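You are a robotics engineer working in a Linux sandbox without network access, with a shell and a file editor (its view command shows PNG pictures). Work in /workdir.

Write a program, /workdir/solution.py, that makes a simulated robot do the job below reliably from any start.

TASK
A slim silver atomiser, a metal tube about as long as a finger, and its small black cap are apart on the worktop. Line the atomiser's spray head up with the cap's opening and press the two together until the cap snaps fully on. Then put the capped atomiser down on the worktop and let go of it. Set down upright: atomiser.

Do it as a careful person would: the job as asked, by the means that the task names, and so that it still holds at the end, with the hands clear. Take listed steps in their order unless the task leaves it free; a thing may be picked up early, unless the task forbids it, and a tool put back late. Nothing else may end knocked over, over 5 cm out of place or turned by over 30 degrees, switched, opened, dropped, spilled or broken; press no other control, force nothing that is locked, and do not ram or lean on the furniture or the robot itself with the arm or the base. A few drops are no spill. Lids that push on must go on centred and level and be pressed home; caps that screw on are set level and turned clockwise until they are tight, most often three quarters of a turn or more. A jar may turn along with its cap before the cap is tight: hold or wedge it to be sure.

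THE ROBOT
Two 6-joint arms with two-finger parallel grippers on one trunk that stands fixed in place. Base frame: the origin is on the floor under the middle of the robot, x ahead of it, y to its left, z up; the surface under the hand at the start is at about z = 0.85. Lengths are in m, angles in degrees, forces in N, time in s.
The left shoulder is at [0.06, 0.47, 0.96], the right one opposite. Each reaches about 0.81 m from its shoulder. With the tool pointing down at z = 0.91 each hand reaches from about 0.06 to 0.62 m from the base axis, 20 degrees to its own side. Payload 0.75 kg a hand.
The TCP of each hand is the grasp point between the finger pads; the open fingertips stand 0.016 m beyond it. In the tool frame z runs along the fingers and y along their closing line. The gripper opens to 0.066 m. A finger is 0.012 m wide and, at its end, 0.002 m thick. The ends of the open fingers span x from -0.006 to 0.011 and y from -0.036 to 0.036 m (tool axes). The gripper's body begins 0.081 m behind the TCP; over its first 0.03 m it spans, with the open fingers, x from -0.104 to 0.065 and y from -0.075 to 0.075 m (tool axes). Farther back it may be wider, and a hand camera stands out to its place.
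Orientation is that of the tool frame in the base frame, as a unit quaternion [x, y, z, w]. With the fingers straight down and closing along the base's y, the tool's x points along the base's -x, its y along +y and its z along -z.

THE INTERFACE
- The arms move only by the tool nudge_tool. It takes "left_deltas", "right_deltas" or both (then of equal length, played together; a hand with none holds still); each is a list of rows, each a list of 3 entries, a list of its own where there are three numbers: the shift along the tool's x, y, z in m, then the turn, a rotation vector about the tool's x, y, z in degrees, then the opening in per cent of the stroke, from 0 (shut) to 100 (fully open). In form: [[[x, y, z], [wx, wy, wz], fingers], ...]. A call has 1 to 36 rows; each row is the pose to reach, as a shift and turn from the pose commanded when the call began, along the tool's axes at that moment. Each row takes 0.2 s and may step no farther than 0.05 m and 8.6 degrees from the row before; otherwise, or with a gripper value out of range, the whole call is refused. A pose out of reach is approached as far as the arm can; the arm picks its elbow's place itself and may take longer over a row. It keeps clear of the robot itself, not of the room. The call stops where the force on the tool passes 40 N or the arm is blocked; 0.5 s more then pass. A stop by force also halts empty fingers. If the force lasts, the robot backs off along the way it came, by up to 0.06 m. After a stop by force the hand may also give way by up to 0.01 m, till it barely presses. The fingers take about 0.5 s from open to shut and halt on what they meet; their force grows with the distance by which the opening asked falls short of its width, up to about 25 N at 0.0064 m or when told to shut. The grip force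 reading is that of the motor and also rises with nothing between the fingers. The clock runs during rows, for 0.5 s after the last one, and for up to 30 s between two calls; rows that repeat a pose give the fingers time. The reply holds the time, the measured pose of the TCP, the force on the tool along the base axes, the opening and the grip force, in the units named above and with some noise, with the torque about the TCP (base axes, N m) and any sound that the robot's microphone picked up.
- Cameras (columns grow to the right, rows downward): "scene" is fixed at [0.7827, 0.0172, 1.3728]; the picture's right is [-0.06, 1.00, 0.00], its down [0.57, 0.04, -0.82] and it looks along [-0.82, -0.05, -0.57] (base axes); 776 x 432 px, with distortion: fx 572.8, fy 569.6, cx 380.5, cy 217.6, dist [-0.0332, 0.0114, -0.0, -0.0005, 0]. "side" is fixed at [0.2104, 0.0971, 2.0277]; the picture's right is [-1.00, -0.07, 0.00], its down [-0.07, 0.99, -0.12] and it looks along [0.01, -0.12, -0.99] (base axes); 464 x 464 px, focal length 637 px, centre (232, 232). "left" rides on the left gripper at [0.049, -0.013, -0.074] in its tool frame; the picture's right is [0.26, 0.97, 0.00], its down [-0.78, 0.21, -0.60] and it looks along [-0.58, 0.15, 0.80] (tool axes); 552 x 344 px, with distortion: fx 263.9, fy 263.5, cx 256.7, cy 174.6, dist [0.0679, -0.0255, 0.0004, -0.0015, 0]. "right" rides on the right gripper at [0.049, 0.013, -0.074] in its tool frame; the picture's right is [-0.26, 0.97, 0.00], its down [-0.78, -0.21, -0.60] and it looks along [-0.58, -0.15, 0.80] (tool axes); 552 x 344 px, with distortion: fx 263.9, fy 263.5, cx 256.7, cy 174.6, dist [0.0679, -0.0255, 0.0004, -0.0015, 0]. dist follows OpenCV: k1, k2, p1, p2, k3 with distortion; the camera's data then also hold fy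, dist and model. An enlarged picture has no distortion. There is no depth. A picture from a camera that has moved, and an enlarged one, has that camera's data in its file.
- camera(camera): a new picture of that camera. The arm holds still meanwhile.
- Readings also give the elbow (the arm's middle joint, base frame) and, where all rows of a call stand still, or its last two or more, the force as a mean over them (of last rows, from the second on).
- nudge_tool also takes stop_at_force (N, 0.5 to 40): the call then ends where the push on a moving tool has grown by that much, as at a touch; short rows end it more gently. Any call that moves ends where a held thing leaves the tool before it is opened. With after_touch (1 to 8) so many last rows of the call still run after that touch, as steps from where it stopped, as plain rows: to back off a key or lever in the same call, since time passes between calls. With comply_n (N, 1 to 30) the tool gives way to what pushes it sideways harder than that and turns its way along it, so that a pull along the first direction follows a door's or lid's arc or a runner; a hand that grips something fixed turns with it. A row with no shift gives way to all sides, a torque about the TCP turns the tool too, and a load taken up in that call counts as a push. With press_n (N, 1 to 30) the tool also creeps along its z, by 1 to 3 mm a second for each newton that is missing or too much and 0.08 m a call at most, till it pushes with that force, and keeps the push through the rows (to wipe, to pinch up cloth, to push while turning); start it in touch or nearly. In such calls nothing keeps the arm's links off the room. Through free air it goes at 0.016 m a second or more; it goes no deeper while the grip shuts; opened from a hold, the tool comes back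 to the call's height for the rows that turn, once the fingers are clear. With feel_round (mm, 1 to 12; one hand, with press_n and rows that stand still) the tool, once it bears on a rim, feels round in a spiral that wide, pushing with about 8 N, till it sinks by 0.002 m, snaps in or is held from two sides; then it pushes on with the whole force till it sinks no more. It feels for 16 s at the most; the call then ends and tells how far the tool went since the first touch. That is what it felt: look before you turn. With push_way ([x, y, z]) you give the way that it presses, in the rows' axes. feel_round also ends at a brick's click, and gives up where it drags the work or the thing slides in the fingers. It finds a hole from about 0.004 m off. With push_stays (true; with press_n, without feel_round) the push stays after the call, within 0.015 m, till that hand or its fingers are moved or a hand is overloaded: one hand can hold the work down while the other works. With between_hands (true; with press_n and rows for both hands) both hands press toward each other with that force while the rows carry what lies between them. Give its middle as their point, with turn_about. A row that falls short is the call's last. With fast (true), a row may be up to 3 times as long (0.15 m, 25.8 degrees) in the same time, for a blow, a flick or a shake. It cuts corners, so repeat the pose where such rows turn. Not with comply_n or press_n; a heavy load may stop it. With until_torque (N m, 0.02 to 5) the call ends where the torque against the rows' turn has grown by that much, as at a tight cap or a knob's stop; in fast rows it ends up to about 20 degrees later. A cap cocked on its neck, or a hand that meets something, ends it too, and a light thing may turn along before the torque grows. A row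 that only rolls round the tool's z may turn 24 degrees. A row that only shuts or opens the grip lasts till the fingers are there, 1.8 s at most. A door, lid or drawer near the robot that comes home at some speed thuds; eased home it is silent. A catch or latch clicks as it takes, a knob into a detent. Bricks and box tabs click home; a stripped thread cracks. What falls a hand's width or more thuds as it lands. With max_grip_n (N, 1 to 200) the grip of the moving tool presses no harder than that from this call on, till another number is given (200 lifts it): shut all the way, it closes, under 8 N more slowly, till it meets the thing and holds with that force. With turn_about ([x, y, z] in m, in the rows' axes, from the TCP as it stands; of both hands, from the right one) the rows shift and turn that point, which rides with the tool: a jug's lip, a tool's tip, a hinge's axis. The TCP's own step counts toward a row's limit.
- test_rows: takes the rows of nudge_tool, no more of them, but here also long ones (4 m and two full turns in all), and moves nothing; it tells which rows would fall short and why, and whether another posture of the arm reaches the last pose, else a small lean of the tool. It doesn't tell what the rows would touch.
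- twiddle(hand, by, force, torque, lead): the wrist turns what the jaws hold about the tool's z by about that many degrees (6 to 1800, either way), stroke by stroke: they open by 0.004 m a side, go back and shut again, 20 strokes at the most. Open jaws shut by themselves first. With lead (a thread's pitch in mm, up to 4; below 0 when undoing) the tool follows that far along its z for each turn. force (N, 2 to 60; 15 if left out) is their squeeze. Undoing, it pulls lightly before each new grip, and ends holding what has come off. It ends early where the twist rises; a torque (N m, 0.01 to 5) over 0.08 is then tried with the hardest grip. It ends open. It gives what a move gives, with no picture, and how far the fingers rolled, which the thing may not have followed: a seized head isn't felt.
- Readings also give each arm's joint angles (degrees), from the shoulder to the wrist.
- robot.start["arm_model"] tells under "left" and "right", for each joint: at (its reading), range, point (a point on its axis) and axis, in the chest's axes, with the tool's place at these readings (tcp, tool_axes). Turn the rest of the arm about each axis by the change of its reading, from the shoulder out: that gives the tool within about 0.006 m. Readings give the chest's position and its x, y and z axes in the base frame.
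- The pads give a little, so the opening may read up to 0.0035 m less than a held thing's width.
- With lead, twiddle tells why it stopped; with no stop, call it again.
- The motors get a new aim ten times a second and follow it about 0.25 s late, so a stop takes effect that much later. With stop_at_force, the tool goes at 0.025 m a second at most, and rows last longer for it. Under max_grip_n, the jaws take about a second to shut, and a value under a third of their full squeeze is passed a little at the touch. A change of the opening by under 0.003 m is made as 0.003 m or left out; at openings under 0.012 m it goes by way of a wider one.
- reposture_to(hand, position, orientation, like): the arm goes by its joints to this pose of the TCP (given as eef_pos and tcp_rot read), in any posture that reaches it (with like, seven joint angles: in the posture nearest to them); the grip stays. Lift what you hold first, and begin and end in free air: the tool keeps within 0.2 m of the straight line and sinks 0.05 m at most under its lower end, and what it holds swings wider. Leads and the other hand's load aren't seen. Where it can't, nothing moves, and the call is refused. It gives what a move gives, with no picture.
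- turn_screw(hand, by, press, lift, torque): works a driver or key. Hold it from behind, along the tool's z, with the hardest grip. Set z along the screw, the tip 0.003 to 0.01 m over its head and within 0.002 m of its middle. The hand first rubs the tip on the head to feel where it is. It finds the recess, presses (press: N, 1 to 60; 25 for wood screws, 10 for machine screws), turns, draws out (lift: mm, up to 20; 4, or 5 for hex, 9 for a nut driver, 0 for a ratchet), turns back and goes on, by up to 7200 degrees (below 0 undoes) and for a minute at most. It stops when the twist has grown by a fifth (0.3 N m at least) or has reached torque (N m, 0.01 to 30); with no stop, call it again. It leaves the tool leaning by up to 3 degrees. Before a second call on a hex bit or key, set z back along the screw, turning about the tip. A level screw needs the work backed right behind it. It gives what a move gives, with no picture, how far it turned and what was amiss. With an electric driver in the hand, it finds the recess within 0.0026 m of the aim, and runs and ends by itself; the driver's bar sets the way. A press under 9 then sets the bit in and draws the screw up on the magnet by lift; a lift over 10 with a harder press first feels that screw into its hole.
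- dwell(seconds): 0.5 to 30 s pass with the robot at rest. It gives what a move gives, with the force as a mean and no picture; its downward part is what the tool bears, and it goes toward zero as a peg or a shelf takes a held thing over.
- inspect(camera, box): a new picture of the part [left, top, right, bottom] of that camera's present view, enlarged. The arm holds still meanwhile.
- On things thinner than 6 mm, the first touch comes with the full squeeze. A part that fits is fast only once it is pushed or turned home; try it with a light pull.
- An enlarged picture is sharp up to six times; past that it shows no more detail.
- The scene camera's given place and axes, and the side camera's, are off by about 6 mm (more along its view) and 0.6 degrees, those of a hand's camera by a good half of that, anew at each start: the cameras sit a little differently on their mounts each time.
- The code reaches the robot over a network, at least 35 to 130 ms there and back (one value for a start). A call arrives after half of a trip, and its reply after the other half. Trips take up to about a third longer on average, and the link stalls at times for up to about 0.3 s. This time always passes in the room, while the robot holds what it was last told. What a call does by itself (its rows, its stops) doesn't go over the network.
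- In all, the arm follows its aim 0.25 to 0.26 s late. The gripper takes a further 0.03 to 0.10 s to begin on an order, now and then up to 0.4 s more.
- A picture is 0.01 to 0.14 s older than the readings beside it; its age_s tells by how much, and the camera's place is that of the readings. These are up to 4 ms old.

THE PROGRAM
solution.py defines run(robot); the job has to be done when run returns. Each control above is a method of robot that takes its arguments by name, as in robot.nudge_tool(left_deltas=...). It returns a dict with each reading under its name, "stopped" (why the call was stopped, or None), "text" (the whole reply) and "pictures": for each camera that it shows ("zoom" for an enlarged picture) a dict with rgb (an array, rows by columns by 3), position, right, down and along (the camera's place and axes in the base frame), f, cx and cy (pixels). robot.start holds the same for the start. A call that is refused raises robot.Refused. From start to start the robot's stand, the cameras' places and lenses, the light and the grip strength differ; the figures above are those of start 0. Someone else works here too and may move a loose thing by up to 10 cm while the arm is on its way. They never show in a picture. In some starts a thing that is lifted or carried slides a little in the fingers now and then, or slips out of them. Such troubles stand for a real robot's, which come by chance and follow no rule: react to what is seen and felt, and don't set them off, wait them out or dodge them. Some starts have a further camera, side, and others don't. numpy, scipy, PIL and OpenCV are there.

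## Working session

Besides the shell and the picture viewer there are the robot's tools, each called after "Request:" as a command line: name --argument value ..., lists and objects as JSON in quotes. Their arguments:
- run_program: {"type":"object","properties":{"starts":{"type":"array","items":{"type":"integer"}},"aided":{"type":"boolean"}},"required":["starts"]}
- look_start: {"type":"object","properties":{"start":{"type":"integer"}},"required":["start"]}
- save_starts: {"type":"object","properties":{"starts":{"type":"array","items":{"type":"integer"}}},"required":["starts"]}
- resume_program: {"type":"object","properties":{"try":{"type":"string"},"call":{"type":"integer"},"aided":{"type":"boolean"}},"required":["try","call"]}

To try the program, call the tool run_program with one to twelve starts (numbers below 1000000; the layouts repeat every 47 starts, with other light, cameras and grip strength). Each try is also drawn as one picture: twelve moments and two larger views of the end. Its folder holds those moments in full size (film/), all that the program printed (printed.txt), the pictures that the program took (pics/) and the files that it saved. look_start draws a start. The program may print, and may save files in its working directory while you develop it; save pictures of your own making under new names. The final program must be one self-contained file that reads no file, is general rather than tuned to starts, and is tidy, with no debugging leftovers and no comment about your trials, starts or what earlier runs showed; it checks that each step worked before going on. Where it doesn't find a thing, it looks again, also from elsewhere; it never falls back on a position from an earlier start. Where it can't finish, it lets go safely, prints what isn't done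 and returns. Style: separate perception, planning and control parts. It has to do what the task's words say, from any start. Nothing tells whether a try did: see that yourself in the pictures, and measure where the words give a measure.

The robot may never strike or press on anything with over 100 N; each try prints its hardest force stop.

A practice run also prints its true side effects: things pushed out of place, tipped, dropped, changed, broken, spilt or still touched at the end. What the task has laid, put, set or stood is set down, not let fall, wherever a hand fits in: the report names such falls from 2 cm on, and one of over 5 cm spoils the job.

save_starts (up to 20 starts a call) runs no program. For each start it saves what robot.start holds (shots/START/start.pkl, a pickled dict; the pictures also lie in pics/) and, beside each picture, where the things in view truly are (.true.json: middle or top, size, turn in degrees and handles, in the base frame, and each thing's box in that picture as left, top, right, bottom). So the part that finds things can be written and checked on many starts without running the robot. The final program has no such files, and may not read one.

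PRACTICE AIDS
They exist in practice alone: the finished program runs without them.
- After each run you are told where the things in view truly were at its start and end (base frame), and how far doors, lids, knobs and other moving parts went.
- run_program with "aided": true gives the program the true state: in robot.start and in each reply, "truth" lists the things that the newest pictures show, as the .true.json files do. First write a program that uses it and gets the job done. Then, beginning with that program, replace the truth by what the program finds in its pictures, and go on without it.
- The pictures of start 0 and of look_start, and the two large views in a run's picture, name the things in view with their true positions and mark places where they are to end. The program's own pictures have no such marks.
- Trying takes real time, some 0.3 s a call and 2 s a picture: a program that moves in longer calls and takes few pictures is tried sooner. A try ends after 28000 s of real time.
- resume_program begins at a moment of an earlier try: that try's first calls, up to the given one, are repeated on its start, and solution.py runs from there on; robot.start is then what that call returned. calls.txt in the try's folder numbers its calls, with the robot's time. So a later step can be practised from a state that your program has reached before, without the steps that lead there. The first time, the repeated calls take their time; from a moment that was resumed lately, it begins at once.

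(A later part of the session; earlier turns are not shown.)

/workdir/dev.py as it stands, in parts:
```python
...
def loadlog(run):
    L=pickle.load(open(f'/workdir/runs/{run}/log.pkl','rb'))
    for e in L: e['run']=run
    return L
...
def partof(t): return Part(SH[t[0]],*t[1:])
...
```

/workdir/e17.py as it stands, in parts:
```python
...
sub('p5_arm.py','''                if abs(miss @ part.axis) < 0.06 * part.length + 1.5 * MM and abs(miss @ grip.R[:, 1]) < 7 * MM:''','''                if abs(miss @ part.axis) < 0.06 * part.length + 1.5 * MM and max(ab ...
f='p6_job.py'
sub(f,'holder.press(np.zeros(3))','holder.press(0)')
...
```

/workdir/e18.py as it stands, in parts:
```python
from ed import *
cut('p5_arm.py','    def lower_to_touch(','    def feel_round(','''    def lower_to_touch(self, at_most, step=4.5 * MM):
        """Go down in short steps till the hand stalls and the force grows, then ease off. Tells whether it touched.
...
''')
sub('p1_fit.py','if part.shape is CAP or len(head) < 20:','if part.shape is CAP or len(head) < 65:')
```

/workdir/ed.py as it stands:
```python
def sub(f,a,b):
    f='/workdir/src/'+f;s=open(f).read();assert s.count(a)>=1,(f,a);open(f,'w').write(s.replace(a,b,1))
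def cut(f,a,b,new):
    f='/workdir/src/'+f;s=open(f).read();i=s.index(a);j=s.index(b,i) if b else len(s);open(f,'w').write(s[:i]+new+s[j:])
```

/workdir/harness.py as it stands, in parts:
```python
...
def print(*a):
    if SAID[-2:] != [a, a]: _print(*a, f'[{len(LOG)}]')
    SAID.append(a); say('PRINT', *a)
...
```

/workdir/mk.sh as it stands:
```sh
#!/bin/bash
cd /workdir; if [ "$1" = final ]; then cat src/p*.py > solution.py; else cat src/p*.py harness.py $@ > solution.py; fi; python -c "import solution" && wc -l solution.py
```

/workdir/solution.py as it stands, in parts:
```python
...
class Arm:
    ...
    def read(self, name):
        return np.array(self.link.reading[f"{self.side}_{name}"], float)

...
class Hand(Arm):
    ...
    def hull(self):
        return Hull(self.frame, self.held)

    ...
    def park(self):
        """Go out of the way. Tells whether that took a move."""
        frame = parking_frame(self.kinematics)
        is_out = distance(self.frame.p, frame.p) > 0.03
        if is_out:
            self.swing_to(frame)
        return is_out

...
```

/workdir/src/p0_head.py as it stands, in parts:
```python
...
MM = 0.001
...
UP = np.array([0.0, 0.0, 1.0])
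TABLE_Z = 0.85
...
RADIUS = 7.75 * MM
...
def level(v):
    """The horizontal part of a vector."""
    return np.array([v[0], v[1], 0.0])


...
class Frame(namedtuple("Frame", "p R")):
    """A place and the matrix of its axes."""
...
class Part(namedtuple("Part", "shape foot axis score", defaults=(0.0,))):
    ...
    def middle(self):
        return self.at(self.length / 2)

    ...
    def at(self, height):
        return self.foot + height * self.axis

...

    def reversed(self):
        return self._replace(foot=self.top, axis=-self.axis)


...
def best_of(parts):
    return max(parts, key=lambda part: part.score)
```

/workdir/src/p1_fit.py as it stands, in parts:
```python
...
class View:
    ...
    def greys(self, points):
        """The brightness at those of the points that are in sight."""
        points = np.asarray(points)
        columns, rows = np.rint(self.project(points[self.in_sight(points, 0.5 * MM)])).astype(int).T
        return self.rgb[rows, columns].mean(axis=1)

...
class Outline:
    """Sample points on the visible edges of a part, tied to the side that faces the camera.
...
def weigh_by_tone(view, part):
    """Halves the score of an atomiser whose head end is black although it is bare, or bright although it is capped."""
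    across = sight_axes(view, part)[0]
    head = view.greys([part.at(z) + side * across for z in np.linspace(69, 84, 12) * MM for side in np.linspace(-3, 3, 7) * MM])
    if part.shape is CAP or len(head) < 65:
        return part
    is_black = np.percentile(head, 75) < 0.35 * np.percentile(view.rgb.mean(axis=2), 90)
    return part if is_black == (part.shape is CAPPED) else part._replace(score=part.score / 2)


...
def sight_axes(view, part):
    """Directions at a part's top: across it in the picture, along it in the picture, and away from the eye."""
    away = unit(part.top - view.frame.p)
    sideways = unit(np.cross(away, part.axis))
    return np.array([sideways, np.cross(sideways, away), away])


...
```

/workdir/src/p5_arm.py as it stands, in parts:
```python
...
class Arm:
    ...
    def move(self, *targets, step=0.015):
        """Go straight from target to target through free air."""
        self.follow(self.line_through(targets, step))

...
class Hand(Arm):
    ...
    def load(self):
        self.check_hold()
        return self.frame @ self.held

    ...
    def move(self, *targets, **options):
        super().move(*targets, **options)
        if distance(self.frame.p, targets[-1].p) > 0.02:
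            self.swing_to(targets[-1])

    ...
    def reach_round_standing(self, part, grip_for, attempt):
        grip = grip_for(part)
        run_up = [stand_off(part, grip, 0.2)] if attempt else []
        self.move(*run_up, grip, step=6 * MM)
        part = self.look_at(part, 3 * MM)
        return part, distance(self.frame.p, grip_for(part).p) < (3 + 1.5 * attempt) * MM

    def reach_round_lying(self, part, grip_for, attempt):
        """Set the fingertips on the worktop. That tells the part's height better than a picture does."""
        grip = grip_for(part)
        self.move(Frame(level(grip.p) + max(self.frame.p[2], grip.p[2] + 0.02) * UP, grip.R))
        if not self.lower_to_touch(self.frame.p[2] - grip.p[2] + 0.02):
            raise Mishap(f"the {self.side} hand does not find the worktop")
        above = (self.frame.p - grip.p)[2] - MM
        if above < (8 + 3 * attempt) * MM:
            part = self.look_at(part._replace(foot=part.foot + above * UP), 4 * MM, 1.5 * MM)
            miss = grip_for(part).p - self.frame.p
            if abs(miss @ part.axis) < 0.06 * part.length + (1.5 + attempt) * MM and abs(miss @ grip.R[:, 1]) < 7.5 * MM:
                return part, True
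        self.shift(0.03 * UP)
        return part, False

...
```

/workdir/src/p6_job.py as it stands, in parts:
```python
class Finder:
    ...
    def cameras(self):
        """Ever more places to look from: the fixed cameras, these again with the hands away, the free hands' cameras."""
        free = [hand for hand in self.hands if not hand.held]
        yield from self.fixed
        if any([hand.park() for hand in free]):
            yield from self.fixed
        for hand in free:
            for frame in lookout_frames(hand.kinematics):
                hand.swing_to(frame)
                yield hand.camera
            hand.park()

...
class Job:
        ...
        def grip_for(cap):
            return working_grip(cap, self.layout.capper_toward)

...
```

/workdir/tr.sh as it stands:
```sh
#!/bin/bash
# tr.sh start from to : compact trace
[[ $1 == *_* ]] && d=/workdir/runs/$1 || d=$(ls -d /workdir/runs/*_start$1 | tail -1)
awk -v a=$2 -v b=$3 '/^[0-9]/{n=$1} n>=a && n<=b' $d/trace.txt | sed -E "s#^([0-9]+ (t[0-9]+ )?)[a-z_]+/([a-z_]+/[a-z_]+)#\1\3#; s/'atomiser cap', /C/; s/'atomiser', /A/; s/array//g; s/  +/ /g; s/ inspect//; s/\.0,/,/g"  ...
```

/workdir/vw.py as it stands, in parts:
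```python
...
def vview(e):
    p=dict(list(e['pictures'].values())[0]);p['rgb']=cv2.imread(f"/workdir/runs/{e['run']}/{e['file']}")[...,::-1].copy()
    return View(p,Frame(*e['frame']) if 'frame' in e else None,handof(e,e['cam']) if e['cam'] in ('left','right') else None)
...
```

```bash
cd /workdir && python - <<'EOF'
from ed import *
sub('p5_arm.py','''        grip = grip_for(part)
        self.move(Frame(level(grip.p)''','''        part = part.raised(max(TABLE_Z + RADIUS - part.middle[2], 0))
        grip = grip_for(part)
        self.move(Frame(level(grip.p)''')
sub('p5_arm.py','part._replace(foot=part.foot + above * UP)','part.raised(above)')
sub('p0_head.py','''    def reversed(self):''','''    def raised(self, by):
        return self._replace(foot=self.foot + by * UP)

    def reversed(self):''')
EOF
./tr.sh 033_start13 85 135 lower_to_touch; grep -n PRINT runs/033_start13/trace.txt; ./tr.sh 033_start17 255 310 lower_to_touch | tail -70
```

```text
85 t128 move/move l 5 [348.5 -22.4 988.9] w 0.0498 Fz -1.6 
PRINT INJECT capped-lift 1 3
86 t130 move/move r 7 [377.5 -54. 915.9] w 0.0143 Fz -4.1 
PRINT Starting over: the right arm was stopped: the held thing left the tool.
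87 t132 move/move l 5 [ 345.9 -20.9 1035.6] w 0.0498 Fz -8.7 
88 t134 move/move r 5 [377.9 -54.5 977.2] w 0.0143 Fz -10.3 
89 check_grip/look_at_load right camera [(A[0.377, -0.046, 0.955], -178, 0), (C[0.378, -0.046, 0.991], -99, 0)]
 fit capped 0.66 [376.7 -44.5 956.2] [-0.01 -0.02 1. ] moved [ 0.2 2.7 -16.2] 0.8
 >> look_at_load (False, 'right', ([60.4, 61.2]), ([ 1.1, 0.4, 11.5]))
90 t135 move/move r 2 [377.9 -54.2 977.9] w 0.0143 Fz -4.5 
91 t143 lay_down/swing_to r 36 [ 292.9 -132. 916.7] w 0.0143 Fz -1.5 
92 t144 lay_down/swing_to r 3 [ 293.1 -129.1 912.6] w 0.0143 Fz 6.2 
106 t162 let_go/set_opening r 3 [ 294.7 -127.4 865.6] w 0.0201 Fz 0.1 
107 t163 draw_back/set_opening r 3 [ 294.8 -127.3 865.7] w 0.0492 Fz -0.3 
108 t165 move/move r 5 [ 293.2 -129.6 921.2] w 0.0492 Fz -10.6 
PRINT Starting over: the capped atomiser had shifted in the fingers.
109 t169 park/swing_to l 15 [ 279.6 269.5 1056.9] w 0.0498 Fz 5.2 
110 t170 pick_up/swing_to r 5 [ 319.4 -118.3 956.6] w 0.0659 Fz -2.3 
111 find_again/find right camera [(A[0.322, -0.127, 0.858], -71, 90), (C[0.288, -0.139, 0.858], -71, 90)]
112 find/decide right [(A[0.322, -0.127, 0.858], -71, 90), (C[0.288, -0.139, 0.858], -71, 90)]
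 fit capped 0.3 [ 318.9 -126.2 856.3] [-0.94 -0.33 0.06] moved [ 1.4 1.5 -1.4] 3.6
 fit capped 0.3 [ 318.9 -126.2 856.4] [-0.94 -0.33 0.06] moved [ 4. -5.6 -1.4] 3.6
 fit capped 0.2 [ 317.7 -128.3 865.5] [0.94 0.34 0.03] moved [ 0.2 -0.6 7.7] 1.9
 fit capped 0.19 [ 317.6 -128.3 865.2] [0.94 0.34 0.03] moved [ 2.7 -7.7 7.5] 1.5
113 t174 move/move r 6 [ 321.8 -123.4 895.1] w 0.05 Fz 7.0 
114 look_at/check right [(A[0.322, -0.127, 0.858], -71, 90), (C[0.288, -0.139, 0.858], -71, 90)]
 fit capped 0.56 [ 318.3 -126.2 856.1] [-0.94 -0.33 0.04] moved [-0.6 0. -0.3] 1.5
PRINT Starting over: the capped atomiser is no longer in front of the right hand.
115 search/find scene camera [(A[0.322, -0.127, 0.858], -71, 90), (C[0.288, -0.139, 0.858], -71, 90)]
116 find/decide scene [(A[0.322, -0.127, 0.858], -71, 90), (C[0.288, -0.139, 0.858], -71, 90)]
 fit capped 0.18 [ 609.8 -295.2 859.1] [-1. -0. 0.01] moved [ 6.6 -3.7 1.4] 0.5
 fit capped 0.17 [ 604.5 -295.2 859.2] [ 1. 0. -0.] moved [ 1.3 -3.7 1.4] 0.5
117 find/decide scene [(A[0.322, -0.127, 0.858], -71, 90), (C[0.288, -0.139, 0.858], -71, 90)]
 fit capped 0.18 [ 510.7 -202.1 858.4] [-0.01 1. -0. ] moved [ 1.3 -4.5 0.6] 0.4
 fit capped 0.21 [ 510.6 -201.1 858.5] [-0.04 -1. 0.05] moved [ 1.2 -3.5 0.7] 4.5
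118 search/find side camera [(A[0.322, -0.127, 0.858], -71, 90), (C[0.288, -0.139, 0.858], -71, 90)]
119 find/decide side [(A[0.322, -0.127, 0.858], -71, 90), (C[0.288, -0.139, 0.858], -71, 90)]
 fit capped 0.26 [ 526.9 -161.1 857.2] [-0.01 1. 0.04] moved [ 1.8 -3.3 -0.5] 6.0
 fit capped 0.32 [ 526.8 -161.1 857.3] [ 0.01 -1. -0.04] moved [ 1.8 -3.3 -0.5] 6.2
120 t188 pick_up/swing_to r 36 [ 446.1 -132.9 911.9] w 0.0659 Fz -1.9 
121 t193 pick_up/swing_to r 23 [ 526.6 -153.9 948.5] w 0.0659 Fz -2.7 
122 find_again/find right camera [(A[0.322, -0.127, 0.858], -71, 90), (C[0.288, -0.139, 0.858], -71, 90)]
123 find/decide right [(A[0.322, -0.127, 0.858], -71, 90), (C[0.288, -0.139, 0.858], -71, 90)]
 fit capped 0.18 [ 523.2 -166.4 862. ] [-0.01 -1. -0.04] moved [-3.6 -5.3 4.7] 1.3
 fit capped 0.25 [ 523.4 -179.6 868.8] [0.01 1. 0.04] moved [ -3.4 -18.4 11.5] 1.3
124 find/decide right [(A[0.322, -0.127, 0.858], -71, 90), (C[0.288, -0.139, 0.858], -71, 90)]
 fit capped 0.24 [ 535.1 -216.1 862.8] [ 0.01 1. -0. ] moved [ 6.7 -17.6 5.1] 0.2
 fit capped 0.21 [ 535.4 -192.4 863.8] [-0.01 -1. 0. ] moved [7. 6.1 6.1] 0.2
125 find/decide right [(A[0.322, -0.127, 0.858], -71, 90), (C[0.288, -0.139, 0.858], -71, 90)]
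 fit capped 0.1 [610.9 -78.9 855.4] [-0.95 0.31 0.02] moved [10. -2.8 -2.4] 1.4
 fit capped 0.09 [595. -74.1 856.4] [ 0.95 -0.31 -0.02] moved [-5.9 1.9 -1.3] 1.6
126 find/decide right [(A[0.322, -0.127, 0.858], -71, 90), (C[0.288, -0.139, 0.858], -71, 90)]
 fit capped 0.35 [ 343.7 -124.1 860.6] [-0.95 -0.29 -0.08] moved [-2.1 -2.3 2.8] 5.7
 fit capped 0.35 [ 336.5 -127.5 862.8] [0.95 0.32 0. ] moved [-9.3 -5.7 5.1] 1.5
PRINT Starting over: the capped atomiser has moved.
127 t206 pick_up/swing_to r 36 [ 413.8 -134.5 935.6] w 0.0659 Fz -0.3 
128 t211 pick_up/swing_to r 22 [ 350.4 -121.4 955.2] w 0.0659 Fz -0.5 
129 find_again/find right camera [(A[0.322, -0.127, 0.858], -71, 90), (C[0.288, -0.139, 0.858], -71, 90)]
130 find/decide right [(A[0.322, -0.127, 0.858], -71, 90), (C[0.288, -0.139, 0.858], -71, 90)]
 fit capped 0.31 [ 317.9 -126.8 853.9] [-0.95 -0.3 0.05] moved [ 0.2 1.9 -3.9] 3.8
 fit capped 0.3 [ 318.3 -128.4 861.3] [0.95 0.32 0.03] moved [0.7 0.4 3.5] 1.8
131 t214 pick_up/swing_to r 5 [ 324.1 -126.2 947.7] w 0.0659 Fz -8.9 
132 find_again/find right camera [(A[0.322, -0.127, 0.858], -71, 90), (C[0.288, -0.139, 0.858], -71, 90)]
133 find/decide right [(A[0.322, -0.127, 0.858], -71, 90), (C[0.288, -0.139, 0.858], -71, 90)]
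 fit capped 0.33 [ 318.7 -126.8 855.1] [-0.95 -0.3 0.03] moved [ 0.9 1.4 -2.6] 2.4
 fit capped 0.34 [ 318.7 -126.9 855.1] [-0.95 -0.3 0.03] moved [ 0.8 -0. 1.2] 1.1
 fit capped 0.25 [ 318.5 -127.2 857. ] [0.96 0.29 0.03] moved [ 0.7 1. -0.8] 2.6
 fit capped 0.24 [ 318.5 -127.1 856.1] [ 0.95 0.3 -0. ] moved [ 0.6 -0.3 2.2] 3.1
134 t219 move/move r 5 [ 321.2 -126.1 897.3] w 0.05 Fz 7.2 
135 look_at/check right [(A[0.322, -0.127, 0.858], -71, 90), (C[0.288, -0.139, 0.858], -71, 90)]
 fit capped 0.57 [ 318.3 -126.2 855.9] [-0.94 -0.33 0.03] moved [-0.4 0.7 0.8] 1.8
141:PRINT INJECT cap-on 2 3
150:PRINT INJECT capped-lift 1 3
152:PRINT Starting over: the right arm was stopped: the held thing left the tool.
177:PRINT Starting over: the capped atomiser had shifted in the fingers.
189:PRINT Starting over: the capped atomiser is no longer in front of the right hand.
216:PRINT Starting over: the capped atomiser has moved.
282:PRINT The atomiser is capped and stands on the worktop.
255 search/find scene camera [(A[0.372, -0.075, 0.858], 178, 90), (C[0.45, 0.13, 0.862], -90, 0)]
256 find/decide scene [(A[0.372, -0.075, 0.858], 178, 90), (C[0.45, 0.13, 0.862], -90, 0)]
 fit atomis 0.09 [292. 444.2 858.3] [-0.06 1. 0.02] moved [-4.2 -1.1 0.5] 0.9
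 fit atomis 0.09 [291.9 443.3 858.9] [-0.04 -1. 0.04] moved [-4.2 -2.1 1.2] 5.7
257 find/decide scene [(A[0.372, -0.075, 0.858], 178, 90), (C[0.45, 0.13, 0.862], -90, 0)]
 fit atomis 0.08 [592.2 442.9 858.1] [0.1 0.99 0.01] moved [-5.3 -0.9 0.3] 3.3
 fit atomis 0.1 [593.2 448.2 858.3] [-0.17 -0.98 0.01] moved [-4.3 4.4 0.6] 1.1
258 find/decide scene [(A[0.372, -0.075, 0.858], 178, 90), (C[0.45, 0.13, 0.862], -90, 0)]
 fit atomis 0.05 [594.2 415. 891.1] [0. 0. 1.] moved [-9.1 -6.3 -1.9] 0.3
259 search/find side camera [(A[0.372, -0.075, 0.858], 178, 90), (C[0.45, 0.13, 0.862], -90, 0)]
260 find/decide side [(A[0.372, -0.075, 0.858], 178, 90), (C[0.45, 0.13, 0.862], -90, 0)]
 fit atomis 0.18 [ 610.5 -137.5 857.6] [ 0.01 1. -0.03] moved [ 2.5 6.1 -0.1] 2.0
 fit atomis 0.09 [ 611.8 -139. 857.3] [ 0.04 -1. 0.03] moved [ 3.7 4.7 -0.4] 4.1
261 t349 park/swing_to r 16 [ 277.7 -271.7 1055.3] w 0.0502 Fz 5.6 
262 search/find scene camera [(A[0.372, -0.075, 0.858], 178, 90), (C[0.45, 0.13, 0.862], -90, 0)]
263 find/decide scene [(A[0.372, -0.075, 0.858], 178, 90), (C[0.45, 0.13, 0.862], -90, 0)]
 fit atomis 0.52 [378. -78.1 863.9] [ 0.01 1. -0.05] moved [0.1 3.4 6.1] 2.8
 fit atomis 0.13 [378.7 -78.6 864.7] [-0.12 -0.99 0.01] moved [0.7 2.9 7. ] 6.3
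264 t354 pick_up/swing_to r 16 [379.8 -77.1 957.9] w 0.0661 Fz -4.3 
265 find_again/find right camera [(A[0.372, -0.075, 0.858], 178, 90), (C[0.45, 0.13, 0.862], -90, 0)]
266 find/decide right [(A[0.372, -0.075, 0.858], 178, 90), (C[0.45, 0.13, 0.862], -90, 0)]
 fit atomis 0.38 [369.9 -76.5 861.2] [0.01 1. 0.01] moved [-8.1 1.7 -2.7] 3.2
 fit atomis 0.38 [369.9 -76.5 860.3] [0.01 1. 0.04] moved [0.6 1.3 2.6] 2.6
 fit atomis 0.24 [369.8 -77.2 860.2] [-0.01 -1. 0.05] moved [-8.2 0.9 -3.6] 0.2
 fit atomis 0.25 [369.8 -78.8 861. ] [-0.01 -1. -0.03] moved [ 0.5 -1. 3.2] 2.4
267 t358 move/move r 5 [370.4 -71.6 901.9] w 0.0502 Fz 6.1 
268 look_at/check right camera [(A[0.372, -0.075, 0.858], 178, 90), (C[0.45, 0.13, 0.862], -90, 0)]
 fit atomis 0.39 [369.9 -77.5 859.8] [ 0.01 1. -0.01] moved [ 0. -1. -0.5] 2.9
269 t360 move/move r 2 [369.3 -74.6 896.4] w 0.0502 Fz -0.9 
279 look_at/check right camera [(A[0.372, -0.075, 0.858], 178, 90), (C[0.45, 0.13, 0.862], -90, 0)]
 fit atomis 0.46 [370.4 -77.5 859.1] [0.01 1. 0. ] moved [0.4 0. 1.8] 1.0
280 t372 grasp/set_opening r 3 [370. -73.7 866.2] w 0.0144 Fz 3.2 
 >> grasp ('right', ([43.5, 89.8]), ([3. , 0. , 7.2]))
281 t374 move/move r 4 [368.7 -75.1 900.1] w 0.0144 Fz -9.2 
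282 t375 move/move r 2 [368.6 -75.7 903.6] w 0.0144 Fz -9.3 
283 t381 lay_down/swing_to r 29 [412.6 -4.7 908.6] w 0.0144 Fz -4.4 
298 t400 let_go/set_opening r 3 [414.4 -2.7 870.1] w 0.0194 Fz 4.2 
299 t402 draw_back/set_opening r 3 [414.8 -2.6 870.1] w 0.0494 Fz 2.6 
300 t404 move/move r 5 [414.6 -2.7 930.7] w 0.0494 Fz -4.9 
PRINT Starting over: the atomiser had to be laid anew.
301 t407 pick_up/swing_to r 13 [422.1 -1.3 946.6] w 0.0661 Fz 1.5 
302 find_again/find right camera [(A[0.416, -0.005, 0.858], -74, 90), (C[0.45, 0.13, 0.862], -90, 0)]
303 find/decide right [(A[0.416, -0.005, 0.858], -74, 90), (C[0.45, 0.13, 0.862], -90, 0)]
 fit atomis 0.39 [416.4 -5.8 855.9] [-0.95 -0.3 0.01] moved [ 0.6 1.5 -1.9] 0.6
 fit atomis 0.39 [416.4 -5.8 855.9] [-0.95 -0.3 0.01] moved [-1.1 -3.3 -1.9] 0.7
 fit atomis 0.17 [417. -4.6 855.3] [ 0.94 0.35 -0. ] moved [ 1.2 2.7 -2.5] 3.2
 fit atomis 0.17 [417. -4.6 855.2] [ 0.94 0.35 -0. ] moved [-0.5 -2.2 -2.5] 2.9
304 t411 move/move r 5 [415.5 -5.5 898.2] w 0.0502 Fz 5.9 
305 look_at/check right [(A[0.416, -0.005, 0.858], -74, 90), (C[0.45, 0.13, 0.862], -90, 0)]
 fit atomis 0.48 [416.7 -5.8 856.5] [-0.95 -0.3 0.04] moved [0.3 0. 0.7] 1.9
306 t413 move/move r 2 [412.1 -7.6 895.7] w 0.0502 Fz -0.6 
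```

```bash
cd /workdir && python vw.py W520 033_start13:112,114,135 && cat > h2.py <<'EOF'
from vw import *
L=loadlog('033_start13')
for i in (112,114,133,135):
    e=L[i];v=vview(e)
    for f in e['fits'][:1]:
        p=partof(f['fit']);print(i,p.score,Outline(v,p).share,weigh_by_tone(v,p).score)
        across = sight_axes(v, p)[0]
        head = v.greys([p.at(z) + side * across for z in np.linspace(69, 84, 12) * MM for side in np.linspace(-3, 3, 7) * MM])
        print(len(head),np.percentile(head,[25,50,75]) if len(head) else None,np.percentile(v.rgb.mean(axis=2), 90))
EOF
./mk.sh; python h2.py
```

```text
1798 solution.py
112 0.30072537064552307 1.0 0.30072537064552307
84 [28.6667 35.     45.    ] 255.0
114 0.5638731122016907 1.0 0.28193655610084534
84 [ 35.      47.     100.0833] 254.33333333333334
133 0.33315256237983704 1.0 0.33315256237983704
84 [31.     43.8333 54.5833] 255.0
135 0.5699544548988342 1.0 0.5699544548988342
84 [31.25   41.3333 71.0833] 255.0
```

View /workdir/m.png

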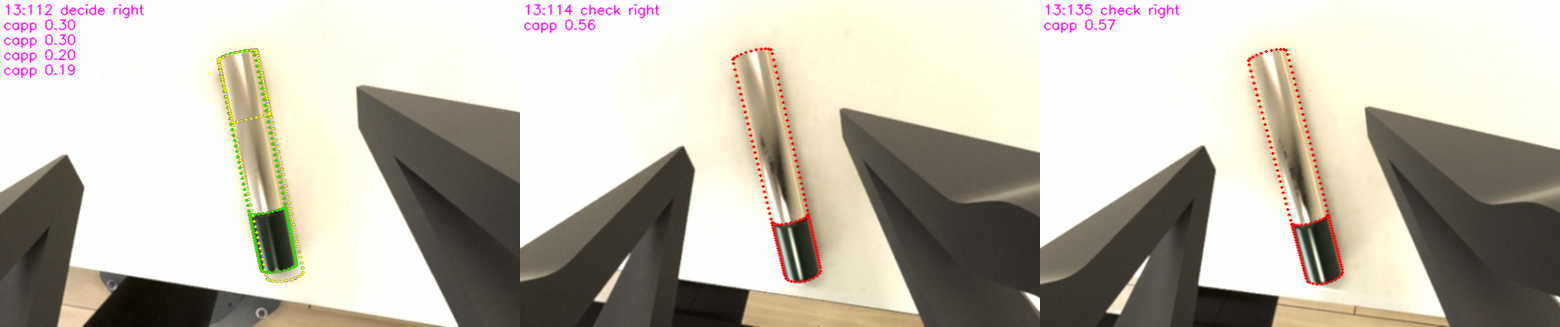

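```bash
cd /workdir && ls runs | awk -F_ '{print $1}' | sort | uniq -c | tail -20; sed -n 1,60p harness.py; cat dev.py | head -50
```

```text
      1 014
      1 015
      1 016
      8 017
      2 018
      2 019
      6 020
      3 021
      3 022
     12 023
     10 024
      3 025
      3 026
      6 027
      4 028
      6 029
      6 030
      8 031
      6 032
      8 033


# ---- development harness
import pickle, time, sys, traceback
np.set_printoptions(precision=4, suppress=True, linewidth=200)
LOG = []; TRUTH = {}; TEXT = []
def say(*a): TEXT.append(' '.join(str(x) for x in a))
def stack():
    f, names = sys._getframe(2), []
    while f:
        if f.f_code.co_name[0] not in '_<' and isinstance(f.f_locals.get('self'), (Job, Hand, Camera, Finder)) and f.f_code.co_name not in ('run', 'send', 'follow', 'close_up', 'picture'): names.append(f.f_code.co_name)
        f = f.f_back
    return '/'.join(names[::-1][-3:])
def extra(r): return [l[:75] for l in r['text'].split('\n') if not l.startswith(('left', 'right', 'chest', 't:')) and l.strip()]
_call = Link.call
def _logged(self, control, **arguments):
    reply = _call(self, control, **arguments)
    entry = {'control': control, 'tag': stack(), 'args': {k: v for k, v in arguments.items() if 'deltas' not in k}, 'fits': [], 'truth': reply.get('truth')}
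    for t in reply.get('truth') or []: TRUTH[t['name']] = t
    entry['pictures'] = {c: {k: v for k, v in p.items() if k != 'rgb'} for c, p in reply.get('pictures', {}).items()}
    for c, p in reply.get('pictures', {}).items():
        entry['file'] = f'v{len(LOG):03d}.jpg'; cv2.imwrite(entry['file'], p['rgb'][..., ::-1], [1, 97]); entry['cam'] = arguments.get('camera')
    entry['reading'] = r = {k: v for k, v in self.reading.items() if k not in ('pictures', 'text', 'truth', 'arm_model')}
    LOG.append(entry)
    if control == 'nudge_tool':
        s = 'left' if 'left_deltas' in arguments else 'right'
        say(len(LOG) - 1, f"t{r['t']:.0f}", entry['tag'], s[0], len(arguments[s + '_deltas']), np.round(np.array(r[s + '_eef_pos']) * 1000, 1), 'w', r[s + '_gripper_width'], 'Fz', r[s + '_ft_force'][2], extra(reply) or '')
    else:
        say(len(LOG) - 1, entry['tag'], arguments.get('camera'), control, [(n[:12], TRUTH[n]['centre'], TRUTH[n]['yaw'], TRUTH[n]['tilt']) for n in ('atomiser', 'atomiser cap') if any(t['name'] == n for t in reply.get('truth') or [])])
    return reply
Link.call = _logged
_fit = fit_part
def fit_part(view, guess, *a, **k):
    p = _fit(view, guess, *a, **k)
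    pk = lambda q: (q.shape.name, q.foot, q.axis, q.score)
    e = [e for e in LOG if e.get('file')][-1]
    e['frame'] = tuple(view.frame); e['fits'].append(dict(guess=pk(guess), fit=pk(p), args=a, opening=k.get('opening', False), behind=k.get('behind') and pk(k['behind'])))
    say('    fit', p.shape.name[:6], round(p.score, 2), np.round(p.middle * 1000, 1), np.round(p.axis, 2), 'moved', np.round((p.middle - guess.middle) * 1000, 1), round(angle_between(p.axis, guess.axis) / DEG, 1))
    return p
def traced(cls, name, fmt):
    f = getattr(cls, name)
    def _g(self, *a, **k):
        r = f(self, *a, **k); text = fmt(self, r)
        if len(text): say('  >>', name, text)
        return r
    setattr(cls, name, _g)
_tu = tube_under
def rel(tube, cap):
    u = turn_onto(tube.axis, UP); return np.round(u @ (cap.foot - tube.top) * 1000, 1), np.round((u @ cap.axis)[:2] / DEG, 1)
def tube_under(cap, s):
    t = _tu(cap, s); LAST[:] = s; return t
LAST = []
def _sight(job, t):
    for one in LAST: say('    view', *rel(one.tube, one.cap))
    say('  >> fused', len(LAST) - 1, *rel(t, job.capper.load)); return ''
traced(Job, 'sight', _sight)
traced(Job, 'true_axis', lambda s, r: np.round(r[:2] / DEG, 1))
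traced(Hand, 'look_at_load', lambda s, r: (r, s.side, np.round(np.array(grip_of(s.held)) / [MM, DEG], 1), np.round(s.held.at(grip_of(s.held)[0]) * 1000, 1)))
traced(Hand, 'grasp', lambda s, r: (s.side, np.round(np.array(grip_of(s.held)) / [MM, DEG], 1), np.round(s.held.at(grip_of(s.held)[0]) * 1000, 1)))
_print = print
import json,glob,pickle,time,sys
exec(''.join(open(f).read() for f in sorted(glob.glob('/workdir/src/p*.py'))))
np.set_printoptions(precision=4,suppress=True,linewidth=200)
def loadpic(f):
    d=json.load(open(f[:-4]+'.json'));d['rgb']=cv2.imread(f)[...,::-1].copy();return d
def draw(view,parts,covered=None,S=2,img=None,crop=None):
    im=cv2.resize(view.rgb[...,::-1],None,fx=S,fy=S,interpolation=cv2.INTER_CUBIC) if img is None else img
    allp=[]
    for i,p in enumerate(parts):
        o=Outline(view,p,covered)
        if len(o.rows)==0: continue
        uv=view.project(o.points(p));allp.append(uv)
        for u in uv: cv2.circle(im,tuple(np.round(((u+.5)*S-.5)*16).astype(int).tolist()),20,[(0,0,255),(0,255,0),(255,0,0)][i%3],-1,cv2.LINE_AA,4)
    if crop and allp:
        a=np.vstack(allp)*S;c=(a.min(0)+a.max(0))/2;h=max((a.max(0)-a.min(0)).max()/2*1.15,30)
        M=np.array([[crop/(2*h),0,crop/2-c[0]*crop/(2*h)],[0,crop/(2*h),crop/2-c[1]*crop/(2*h)]])
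        im=cv2.warpAffine(im,M,(crop,crop),flags=cv2.INTER_AREA)
    return im
def label(im,t):
    for i,l in enumerate(t.split('\n')): cv2.putText(im,l,(3,14+15*i),0,0.45,(255,0,255),1,cv2.LINE_AA)
    return im
def sheet(ims,cols,f='/workdir/m.png'):
    H=max(i.shape[0] for i in ims);W=max(i.shape[1] for i in ims)
    ims=[np.pad(i,((0,H-i.shape[0]),(0,W-i.shape[1]),(0,0))) for i in ims]
    while len(ims)%cols: ims.append(np.zeros_like(ims[0]))
    cv2.imwrite(f,np.vstack([np.hstack(ims[i:i+cols]) for i in range(0,len(ims),cols)]))
def loadlog(run):
    L=pickle.load(open(f'/workdir/runs/{run}/log.pkl','rb'))
    for e in L: e['run']=run
    return L
def viewof(e):
    p=dict(list(e['pictures'].values())[0]);p['rgb']=cv2.imread(f"/workdir/runs/{e['run']}/{e['file']}")[...,::-1].copy()
    return View(p,Frame(*e['frame']) if 'frame' in e else None)
def handof(e,h):
    r=e['reading'];return Fingers(Frame(np.array(r[h+'_eef_pos']),Rotation.from_quat(r[h+'_tcp_rot']).as_matrix()),r[h+'_gripper_width'])
SH={s.name:s for s in (TUBE,CAP,CAPPED)}
def partof(t): return Part(SH[t[0]],*t[1:])
def pick(L,tag,cam=None,k=0):
    E=[e for e in L if e['tag']==tag and e.get('file') and (cam is None or e.get('cam')==cam)]
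    return E[k] if len(E)>(k if k>=0 else -k-1) else None
def thumb(e,W=390,t=''):
    im=viewof(e).rgb[...,::-1];im=cv2.resize(im,(W,int(W*im.shape[0]/im.shape[1])),interpolation=cv2.INTER_AREA)
    return label(im,f"{e['run'][4:]} {e['tag']} {e.get('cam')} {t}")
```

```bash
cd /workdir && cat > h3.py <<'EOF'
from vw import *
R=[]
for d in sorted(glob.glob('runs/0[23][0-9]_start*')):
    run=d.split('/')[-1]
    if int(run[:3])<23: continue
    try: L=loadlog(run)
    except Exception as ex: continue
    for i,e in enumerate(L):
        if not e.get('file') or not e['fits']: continue
        tag=e['tag'].split('/')[-1]
        if tag not in ('check','look_at_load','true_axis','decide'): continue
        ps=[partof(f['fit']) for f in e['fits'] if f['fit'][0]!='cap']
        if not ps: continue
        p=best_of(ps)
        if p.score<0.33: continue
        try: v=vview(e)
        except Exception: continue
        across = sight_axes(v, p)[0]
        out=[]
        for w in (3,):
            head = v.greys([p.at(z) + side * across for z in np.linspace(69, 84, 12) * MM for side in np.linspace(-w, w, 7) * MM])
            if len(head)<65: break
            out+=list(np.percentile(head,[25,40,50,60,75])/np.percentile(v.rgb.mean(axis=2), 90))
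        if out: R.append((run,i,tag,e['cam'],p.shape.name,p.standing,p.score,np.array(out)))
pickle.dump(R,open('h3.pkl','wb'))
for name,sg in (('atomiser',1),('capped atomiser',-1)):
    A=[r for r in R if r[4]==name];print(name,len(A))
    a=np.array([r[7] for r in A])
    for q in ([0,0.5,1,3,10] if sg>0 else [100,99.5,99,97,90]): print(q,np.percentile(a,q,axis=0))
    for r in sorted(A,key=lambda r:sg*r[7][2])[:10]: print(r[:7],r[7].round(2))
EOF
python h3.py
```

```text
atomiser 754
0 [0.0109 0.0363 0.052  0.067  0.4148]
0.5 [0.0212 0.039  0.0558 0.0747 0.4179]
1 [0.0233 0.0417 0.0586 0.0781 0.4225]
3 [0.0315 0.0836 0.151  0.2597 0.4897]
10 [0.0662 0.1761 0.3185 0.4704 0.5952]
('031_start28', 99, 'look_at_load', 'right', 'atomiser', np.True_, 0.4286367893218994) [0.03 0.04 0.05 0.07 0.42]
('031_start28', 245, 'look_at_load', 'right', 'atomiser', np.True_, 0.459664523601532) [0.02 0.04 0.05 0.08 0.49]
('031_start28', 266, 'look_at_load', 'right', 'atomiser', np.True_, 0.45882856845855713) [0.02 0.04 0.05 0.07 0.41]
('031_start28', 304, 'look_at_load', 'right', 'atomiser', np.True_, 0.46436405181884766) [0.02 0.04 0.05 0.08 0.45]
('031_start28', 129, 'look_at_load', 'right', 'atomiser', np.True_, 0.4595608115196228) [0.03 0.04 0.06 0.07 0.42]
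('031_start28', 324, 'look_at_load', 'right', 'atomiser', np.True_, 0.4586554169654846) [0.03 0.04 0.06 0.08 0.42]
('031_start28', 167, 'look_at_load', 'right', 'atomiser', np.True_, 0.4606224596500397) [0.02 0.04 0.06 0.08 0.42]
('031_start28', 187, 'look_at_load', 'right', 'atomiser', np.True_, 0.4561893343925476) [0.02 0.04 0.06 0.08 0.42]
('031_start28', 148, 'look_at_load', 'right', 'atomiser', np.True_, 0.46096131205558777) [0.02 0.04 0.06 0.08 0.44]
('031_start28', 226, 'look_at_load', 'right', 'atomiser', np.True_, 0.45222413539886475) [0.03 0.04 0.06 0.08 0.42]
capped atomiser 340
100 [0.9012 0.9664 1.0154 1.0263 1.0308]
99.5 [0.8672 0.924  0.9466 0.9549 0.9645]
99 [0.8263 0.8394 0.8514 0.859  0.9042]
97 [0.207  0.455  0.5801 0.6556 0.8385]
90 [0.1472 0.1969 0.2624 0.3584 0.585 ]
('031_start25', 96, 'true_axis', 'left', 'capped atomiser', np.True_, 0.5114535689353943) [0.86 0.96 1.02 1.02 1.03]
('023_start25', 91, 'true_axis', 'left', 'capped atomiser', np.True_, 0.40601158142089844) [0.87 0.97 1.01 1.03 1.03]
('032_start21', 85, 'decide', 'scene', 'capped atomiser', np.True_, 0.33097612857818604) [0.9  0.91 0.92 0.92 0.94]
('029_start37', 87, 'look_at_load', 'right', 'capped atomiser', np.True_, 0.4652845859527588) [0.84 0.85 0.85 0.86 0.86]
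('029_start37', 89, 'look_at_load', 'right', 'capped atomiser', np.True_, 0.4201720654964447) [0.8  0.83 0.85 0.86 0.88]
('029_start37', 99, 'look_at_load', 'right', 'capped atomiser', np.True_, 0.4540812075138092) [0.8  0.82 0.82 0.82 0.84]
('031_start23', 64, 'check', 'left', 'capped atomiser', np.True_, 0.3836738169193268) [0.21 0.6  0.75 0.84 0.87]
('032_start19', 182, 'true_axis', 'left', 'capped atomiser', np.True_, 0.40494129061698914) [0.3  0.61 0.74 0.79 0.8 ]
('031_start23', 70, 'true_axis', 'left', 'capped atomiser', np.True_, 0.39431601762771606) [0.42 0.57 0.62 0.65 0.74]
('031_start23', 69, 'true_axis', 'scene', 'capped atomiser', np.True_, 0.4115014970302582) [0.29 0.46 0.6  0.68 0.82]
```

```bash
cd /workdir && cat > h4.py <<'EOF'
import pickle,numpy as np,collections
R=pickle.load(open('h3.pkl','rb'))
A=[r for r in R if r[4]=='capped atomiser']
c=collections.Counter((r[2],r[3],r[7][4]>0.35) for r in A);print(sorted(c.items()))
B=[r for r in A if r[7][4]>0.3]
for r in B: print(r[0],r[1],r[2],r[3],round(r[6],2),r[7].round(2))
EOF
python h4.py
```

```text
[(('check', 'left', np.False_), 3), (('check', 'left', np.True_), 7), (('check', 'right', np.False_), 18), (('check', 'right', np.True_), 1), (('check', 'scene', np.False_), 51), (('check', 'scene', np.True_), 2), (('decide', 'right', np.False_), 6), (('decide', 'scene', np.False_), 1), (('decide', 'scene', np.True_), 1), (('look_at_load', 'right', np.False_), 115), (('look_at_load', 'right', np.True_), 11), (('true_axis', 'left', np.False_), 40), (('true_axis', 'left', np.True_), 13), (('true_axis', 'scene', np.False_), 50), (('true_axis', 'scene', np.True_), 21)]
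023_start25 91 true_axis left 0.41 [0.87 0.97 1.01 1.03 1.03]
024_start105 138 check scene 0.7 [0.13 0.14 0.16 0.23 0.46]
024_start106 93 true_axis scene 0.61 [0.16 0.23 0.24 0.35 0.46]
027_start106 99 true_axis scene 0.55 [0.17 0.21 0.25 0.32 0.34]
029_start37 87 look_at_load right 0.47 [0.84 0.85 0.85 0.86 0.86]
029_start37 89 look_at_load right 0.42 [0.8  0.83 0.85 0.86 0.88]
029_start37 99 look_at_load right 0.45 [0.8  0.82 0.82 0.82 0.84]
031_start23 64 check left 0.38 [0.21 0.6  0.75 0.84 0.87]
031_start23 69 true_axis scene 0.41 [0.29 0.46 0.6  0.68 0.82]
031_start23 70 true_axis left 0.39 [0.42 0.57 0.62 0.65 0.74]
031_start23 88 check left 0.35 [0.09 0.12 0.16 0.27 0.45]
031_start23 93 true_axis scene 0.37 [0.2  0.32 0.43 0.62 0.92]
031_start23 94 true_axis left 0.36 [0.08 0.13 0.35 0.43 0.58]
031_start23 117 true_axis scene 0.37 [0.2  0.33 0.48 0.59 0.77]
031_start23 118 true_axis left 0.35 [0.07 0.09 0.24 0.34 0.44]
031_start23 141 true_axis scene 0.38 [0.16 0.31 0.4  0.57 0.8 ]
031_start23 164 true_axis scene 0.37 [0.19 0.32 0.48 0.64 0.75]
031_start23 165 true_axis left 0.41 [0.09 0.28 0.42 0.57 0.78]
031_start23 188 true_axis scene 0.37 [0.16 0.29 0.46 0.58 0.8 ]
031_start23 189 true_axis left 0.37 [0.07 0.1  0.43 0.71 0.88]
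031_start23 212 true_axis scene 0.36 [0.19 0.31 0.4  0.63 0.84]
031_start23 213 true_axis left 0.43 [0.08 0.42 0.58 0.66 0.72]
031_start23 231 check left 0.35 [0.07 0.08 0.09 0.16 0.49]
031_start23 236 true_axis scene 0.36 [0.16 0.27 0.43 0.58 0.77]
031_start23 255 check left 0.34 [0.07 0.08 0.09 0.21 0.47]
031_start23 260 true_axis scene 0.36 [0.16 0.26 0.44 0.55 0.75]
031_start23 261 true_axis left 0.42 [0.27 0.48 0.57 0.64 0.82]
031_start23 279 check left 0.34 [0.07 0.08 0.09 0.15 0.5 ]
031_start23 284 true_axis scene 0.37 [0.17 0.29 0.45 0.59 0.76]
031_start23 285 true_axis left 0.38 [0.06 0.07 0.12 0.23 0.44]
031_start23 308 true_axis scene 0.37 [0.15 0.29 0.48 0.61 0.79]
031_start23 309 true_axis left 0.41 [0.08 0.28 0.44 0.55 0.79]
031_start23 327 check left 0.33 [0.06 0.08 0.1  0.28 0.49]
031_start23 332 true_axis scene 0.37 [0.18 0.3  0.44 0.58 0.75]
031_start23 333 true_axis left 0.34 [0.06 0.08 0.11 0.23 0.43]
031_start23 356 true_axis scene 0.36 [0.16 0.3  0.44 0.57 0.73]
031_start23 375 check left 0.34 [0.06 0.08 0.08 0.11 0.32]
031_start23 382 check left 0.35 [0.06 0.09 0.09 0.13 0.33]
031_start23 401 true_axis scene 0.37 [0.18 0.32 0.5  0.65 0.87]
031_start23 425 true_axis scene 0.38 [0.16 0.28 0.46 0.65 0.81]
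031_start23 449 true_axis scene 0.37 [0.19 0.28 0.49 0.6  0.78]
031_start23 473 true_axis scene 0.38 [0.16 0.29 0.44 0.6  0.78]
031_start23 492 check left 0.35 [0.07 0.08 0.09 0.11 0.47]
031_start23 497 true_axis scene 0.37 [0.18 0.28 0.42 0.62 0.84]
031_start23 521 true_axis scene 0.36 [0.16 0.28 0.39 0.55 0.82]
031_start25 96 true_axis left 0.51 [0.86 0.96 1.02 1.02 1.03]
031_start28 362 look_at_load right 0.46 [0.03 0.05 0.07 0.11 0.47]
031_start28 400 look_at_load right 0.46 [0.03 0.04 0.07 0.12 0.45]
031_start28 419 look_at_load right 0.44 [0.03 0.04 0.07 0.09 0.52]
031_start28 440 look_at_load right 0.45 [0.02 0.04 0.07 0.1  0.49]
031_start28 462 look_at_load right 0.46 [0.02 0.05 0.06 0.1  0.52]
031_start28 483 look_at_load right 0.46 [0.03 0.05 0.07 0.1  0.49]
031_start28 503 look_at_load right 0.46 [0.03 0.05 0.08 0.1  0.48]
031_start28 523 look_at_load right 0.47 [0.03 0.04 0.06 0.11 0.46]
032_start19 182 true_axis left 0.4 [0.3  0.61 0.74 0.79 0.8 ]
032_start21 85 decide scene 0.33 [0.9  0.91 0.92 0.92 0.94]
033_start12 173 check scene 0.71 [0.12 0.13 0.14 0.15 0.66]
033_start13 114 check right 0.56 [0.14 0.15 0.18 0.21 0.39]
033_start17 410 true_axis scene 0.53 [0.14 0.2  0.22 0.29 0.41]
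```

```bash
cd /workdir && python - <<'EOF'
from ed import *
sub('p1_fit.py','"""Halves the score of an atomiser whose head end is black although it is bare, or bright although it is capped."""','"""Marks down an atomiser whose head end is black although it is bare, or bright although it is capped."""')
sub('p1_fit.py','part._replace(score=part.score / 2)','part._replace(score=0.6 * part.score)')
sub('p6_job.py','''        yield from self.fixed
        if any([hand.park() for hand in free]):''','''        if all(hand.hull.height > 0.15 for hand in free):
            yield from self.fixed
        if any([hand.park() for hand in free]):''')
EOF
cat src/p2_map.py; ./mk.sh final; awk 'length>120' solution.py | wc -l; awk 'length>130 {print FILENAME": "FNR": "length}' src/*.py; python -m pyflakes solution.py 2>&1 | head; python - <<'EOF'
import re,ast
s=open('/workdir/solution.py').read()
t=ast.parse(s)
names=[n.name for n in ast.walk(t) if isinstance(n,(ast.FunctionDef,ast.ClassDef))]+[x.id for n in ast.walk(t) if isinstance(n,ast.Assign) for x in n.targets if isinstance(x,ast.Name) and x.id.isupper()]
for n in set(names):
    if len(re.findall(r'\b'+n+r'\b',s))<2: print('unused',n)
EOF
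```

```text
Blob = namedtuple("Blob", "middle direction length width darkness isolation")


class TopView:
    """A picture redrawn as a map of the worktop within the arms' reach."""

    CELL = 1.5 * MM
    CORNER, EXTENT = np.array([0.16, -0.5]), np.array([0.52, 1.0])

    def __init__(self, view):
        self.view = view
        cells = np.moveaxis(np.indices((self.EXTENT / self.CELL).astype(int)), 0, -1)
        self.places = np.dstack([self.CORNER + cells * self.CELL, np.full(cells.shape[:2], TABLE_Z + RADIUS)])
        pixels = view.project(self.places).astype(np.float32)
        grey = cv2.remap(cv2.cvtColor(view.rgb, cv2.COLOR_RGB2GRAY), pixels, None, cv2.INTER_LINEAR, borderMode=cv2.BORDER_REPLICATE)
        self.seen = view.shows(self.places)
        self.grey = cv2.GaussianBlur(grey.astype(np.float32), (0, 0), 0.7) + 4
        self.ground = cv2.medianBlur(grey, 51).astype(np.float32) + 4

    def blobs(self):
        """Small patches that are darker than the surface around them."""
        if not self.seen.any():
            return
        on_worktop = self.seen & (self.ground > 0.55 * np.percentile(self.ground[self.seen], 92))
        shade = (1 - self.grey / self.ground) * on_worktop
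        for threshold in (0.1, 0.22, 0.55):
            mask = cv2.morphologyEx((shade > threshold).astype(np.uint8), cv2.MORPH_CLOSE, np.ones((5, 5), np.uint8))
            count, labels, stats, _ = cv2.connectedComponentsWithStats(mask)
            for label in range(1, count):
                column, row, columns, rows, area = stats[label]
                if area < 50 or max(columns, rows) > 110:
                    continue
                window = np.s_[max(row - 10, 0):row + rows + 10, max(column - 10, 0):column + columns + 10]
                inside = labels[window] == label
                distance = cv2.distanceTransform((~inside).astype(np.uint8), cv2.DIST_L2, 3)
                ring = self.grey[window][(distance > 4) & (distance < 10)]
                places = self.places[window][inside]
                across, along = np.linalg.eigh(np.cov(places[:, :2].T))[1].T
                (a0, a1), (b0, b1) = (np.percentile(places[:, :2] @ way, [1, 99]) for way in (along, across))
                middle = np.r_[along * (a0 + a1) / 2 + across * (b0 + b1) / 2, places[0, 2]]
                isolation = np.mean(np.abs(ring / np.median(ring) - 1) < 0.12)
                if self.view.in_sight(middle[None], MM)[0]:
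                    yield Blob(middle, np.r_[along, 0], a1 - a0, b1 - b0, np.percentile(shade[window][inside], 60), isolation)

    def footprint(self, part, directions):
        """How far the part's image on the map extends along each direction."""
        eye = self.view.frame.p
        points = np.vstack([part.circle(z, r, 12) for r, *ends in part.shape.sections for z in ends])
        places = eye + (points - eye) * ((self.places[0, 0, 2] - eye[2]) / np.minimum(points[:, 2:] - eye[2], -0.01))
        return np.ptp(places @ np.transpose(directions), axis=0)

    def guesses(self, shape):
        """Resting poses of the shape that would explain a blob, the likeliest first. End on, any blob would pass for a tube."""
        length, eye, found = shape.sections[-1][2], self.view.frame.p, []
        for blob in self.blobs():
            raised = eye + (blob.middle - eye) * (TABLE_Z + length / 2 - eye[2]) / (blob.middle[2] - eye[2])
            turns = np.arange(4) * np.pi / 4 if shape.black else [0]
            lying = [heading(azimuth(blob.direction) + angle) for angle in turns]
            for middle, axis in [(raised, UP)] + [(blob.middle, axis) for axis in lying]:
                if not shape.black and abs(unit(eye - middle) @ axis) > np.cos(25 * DEG):
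                    continue
                part = Part(shape, middle - axis * length / 2, axis)
                expected = self.footprint(part, [blob.direction, np.cross(UP, blob.direction)])
                misfit = (np.array([blob.length, blob.width]) - expected) / (0.15 * expected + [3 * MM, 5 * MM])
                tone = np.clip((blob.darkness - 0.45) / 0.3, 0, 1)
                score = np.exp(-0.5 * misfit @ misfit) * blob.isolation ** 2 * (tone if shape.black else 1 - 0.7 * tone)
                found.append(part._replace(score=score))
        distinct = []
        for part in sorted(found, key=lambda part: -part.score):
            if part.score > 0.08 and not any(np.linalg.norm(part.middle - other.middle) < 0.015
                                             and abs(part.axis @ other.axis) > 0.9 for other in distinct):
                distinct.append(part)
        return distinct

    def bare(self, parts):
        """Which cells show the even, empty worktop round the parts. The parts themselves count as empty."""
        slope = np.hypot(*np.gradient(np.log(cv2.GaussianBlur(self.grey, (0, 0), 1.2))))
        at_parts = np.any([distance(self.places, part.middle) < 0.02 for part in parts], axis=0)
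        even = self.seen & (slope < 0.012) & (self.ground > 0.6 * np.median(self.ground[at_parts]))
        _, labels, stats, _ = cv2.connectedComponentsWithStats((~even).astype(np.uint8))
        area = stats[labels, cv2.CC_STAT_AREA]
        even |= (area < 300) | (area < 4000) & np.isin(labels, labels[at_parts])
        labels = cv2.connectedComponents(cv2.erode(even.astype(np.uint8), np.ones((7, 7))))[1]
        return np.isin(labels, labels[at_parts]) & (labels > 0)
1728 solution.py
31
src/p2_map.py: 17: 133
python3.13: No module named pyflakes
unused TIP
unused __matmul__
```

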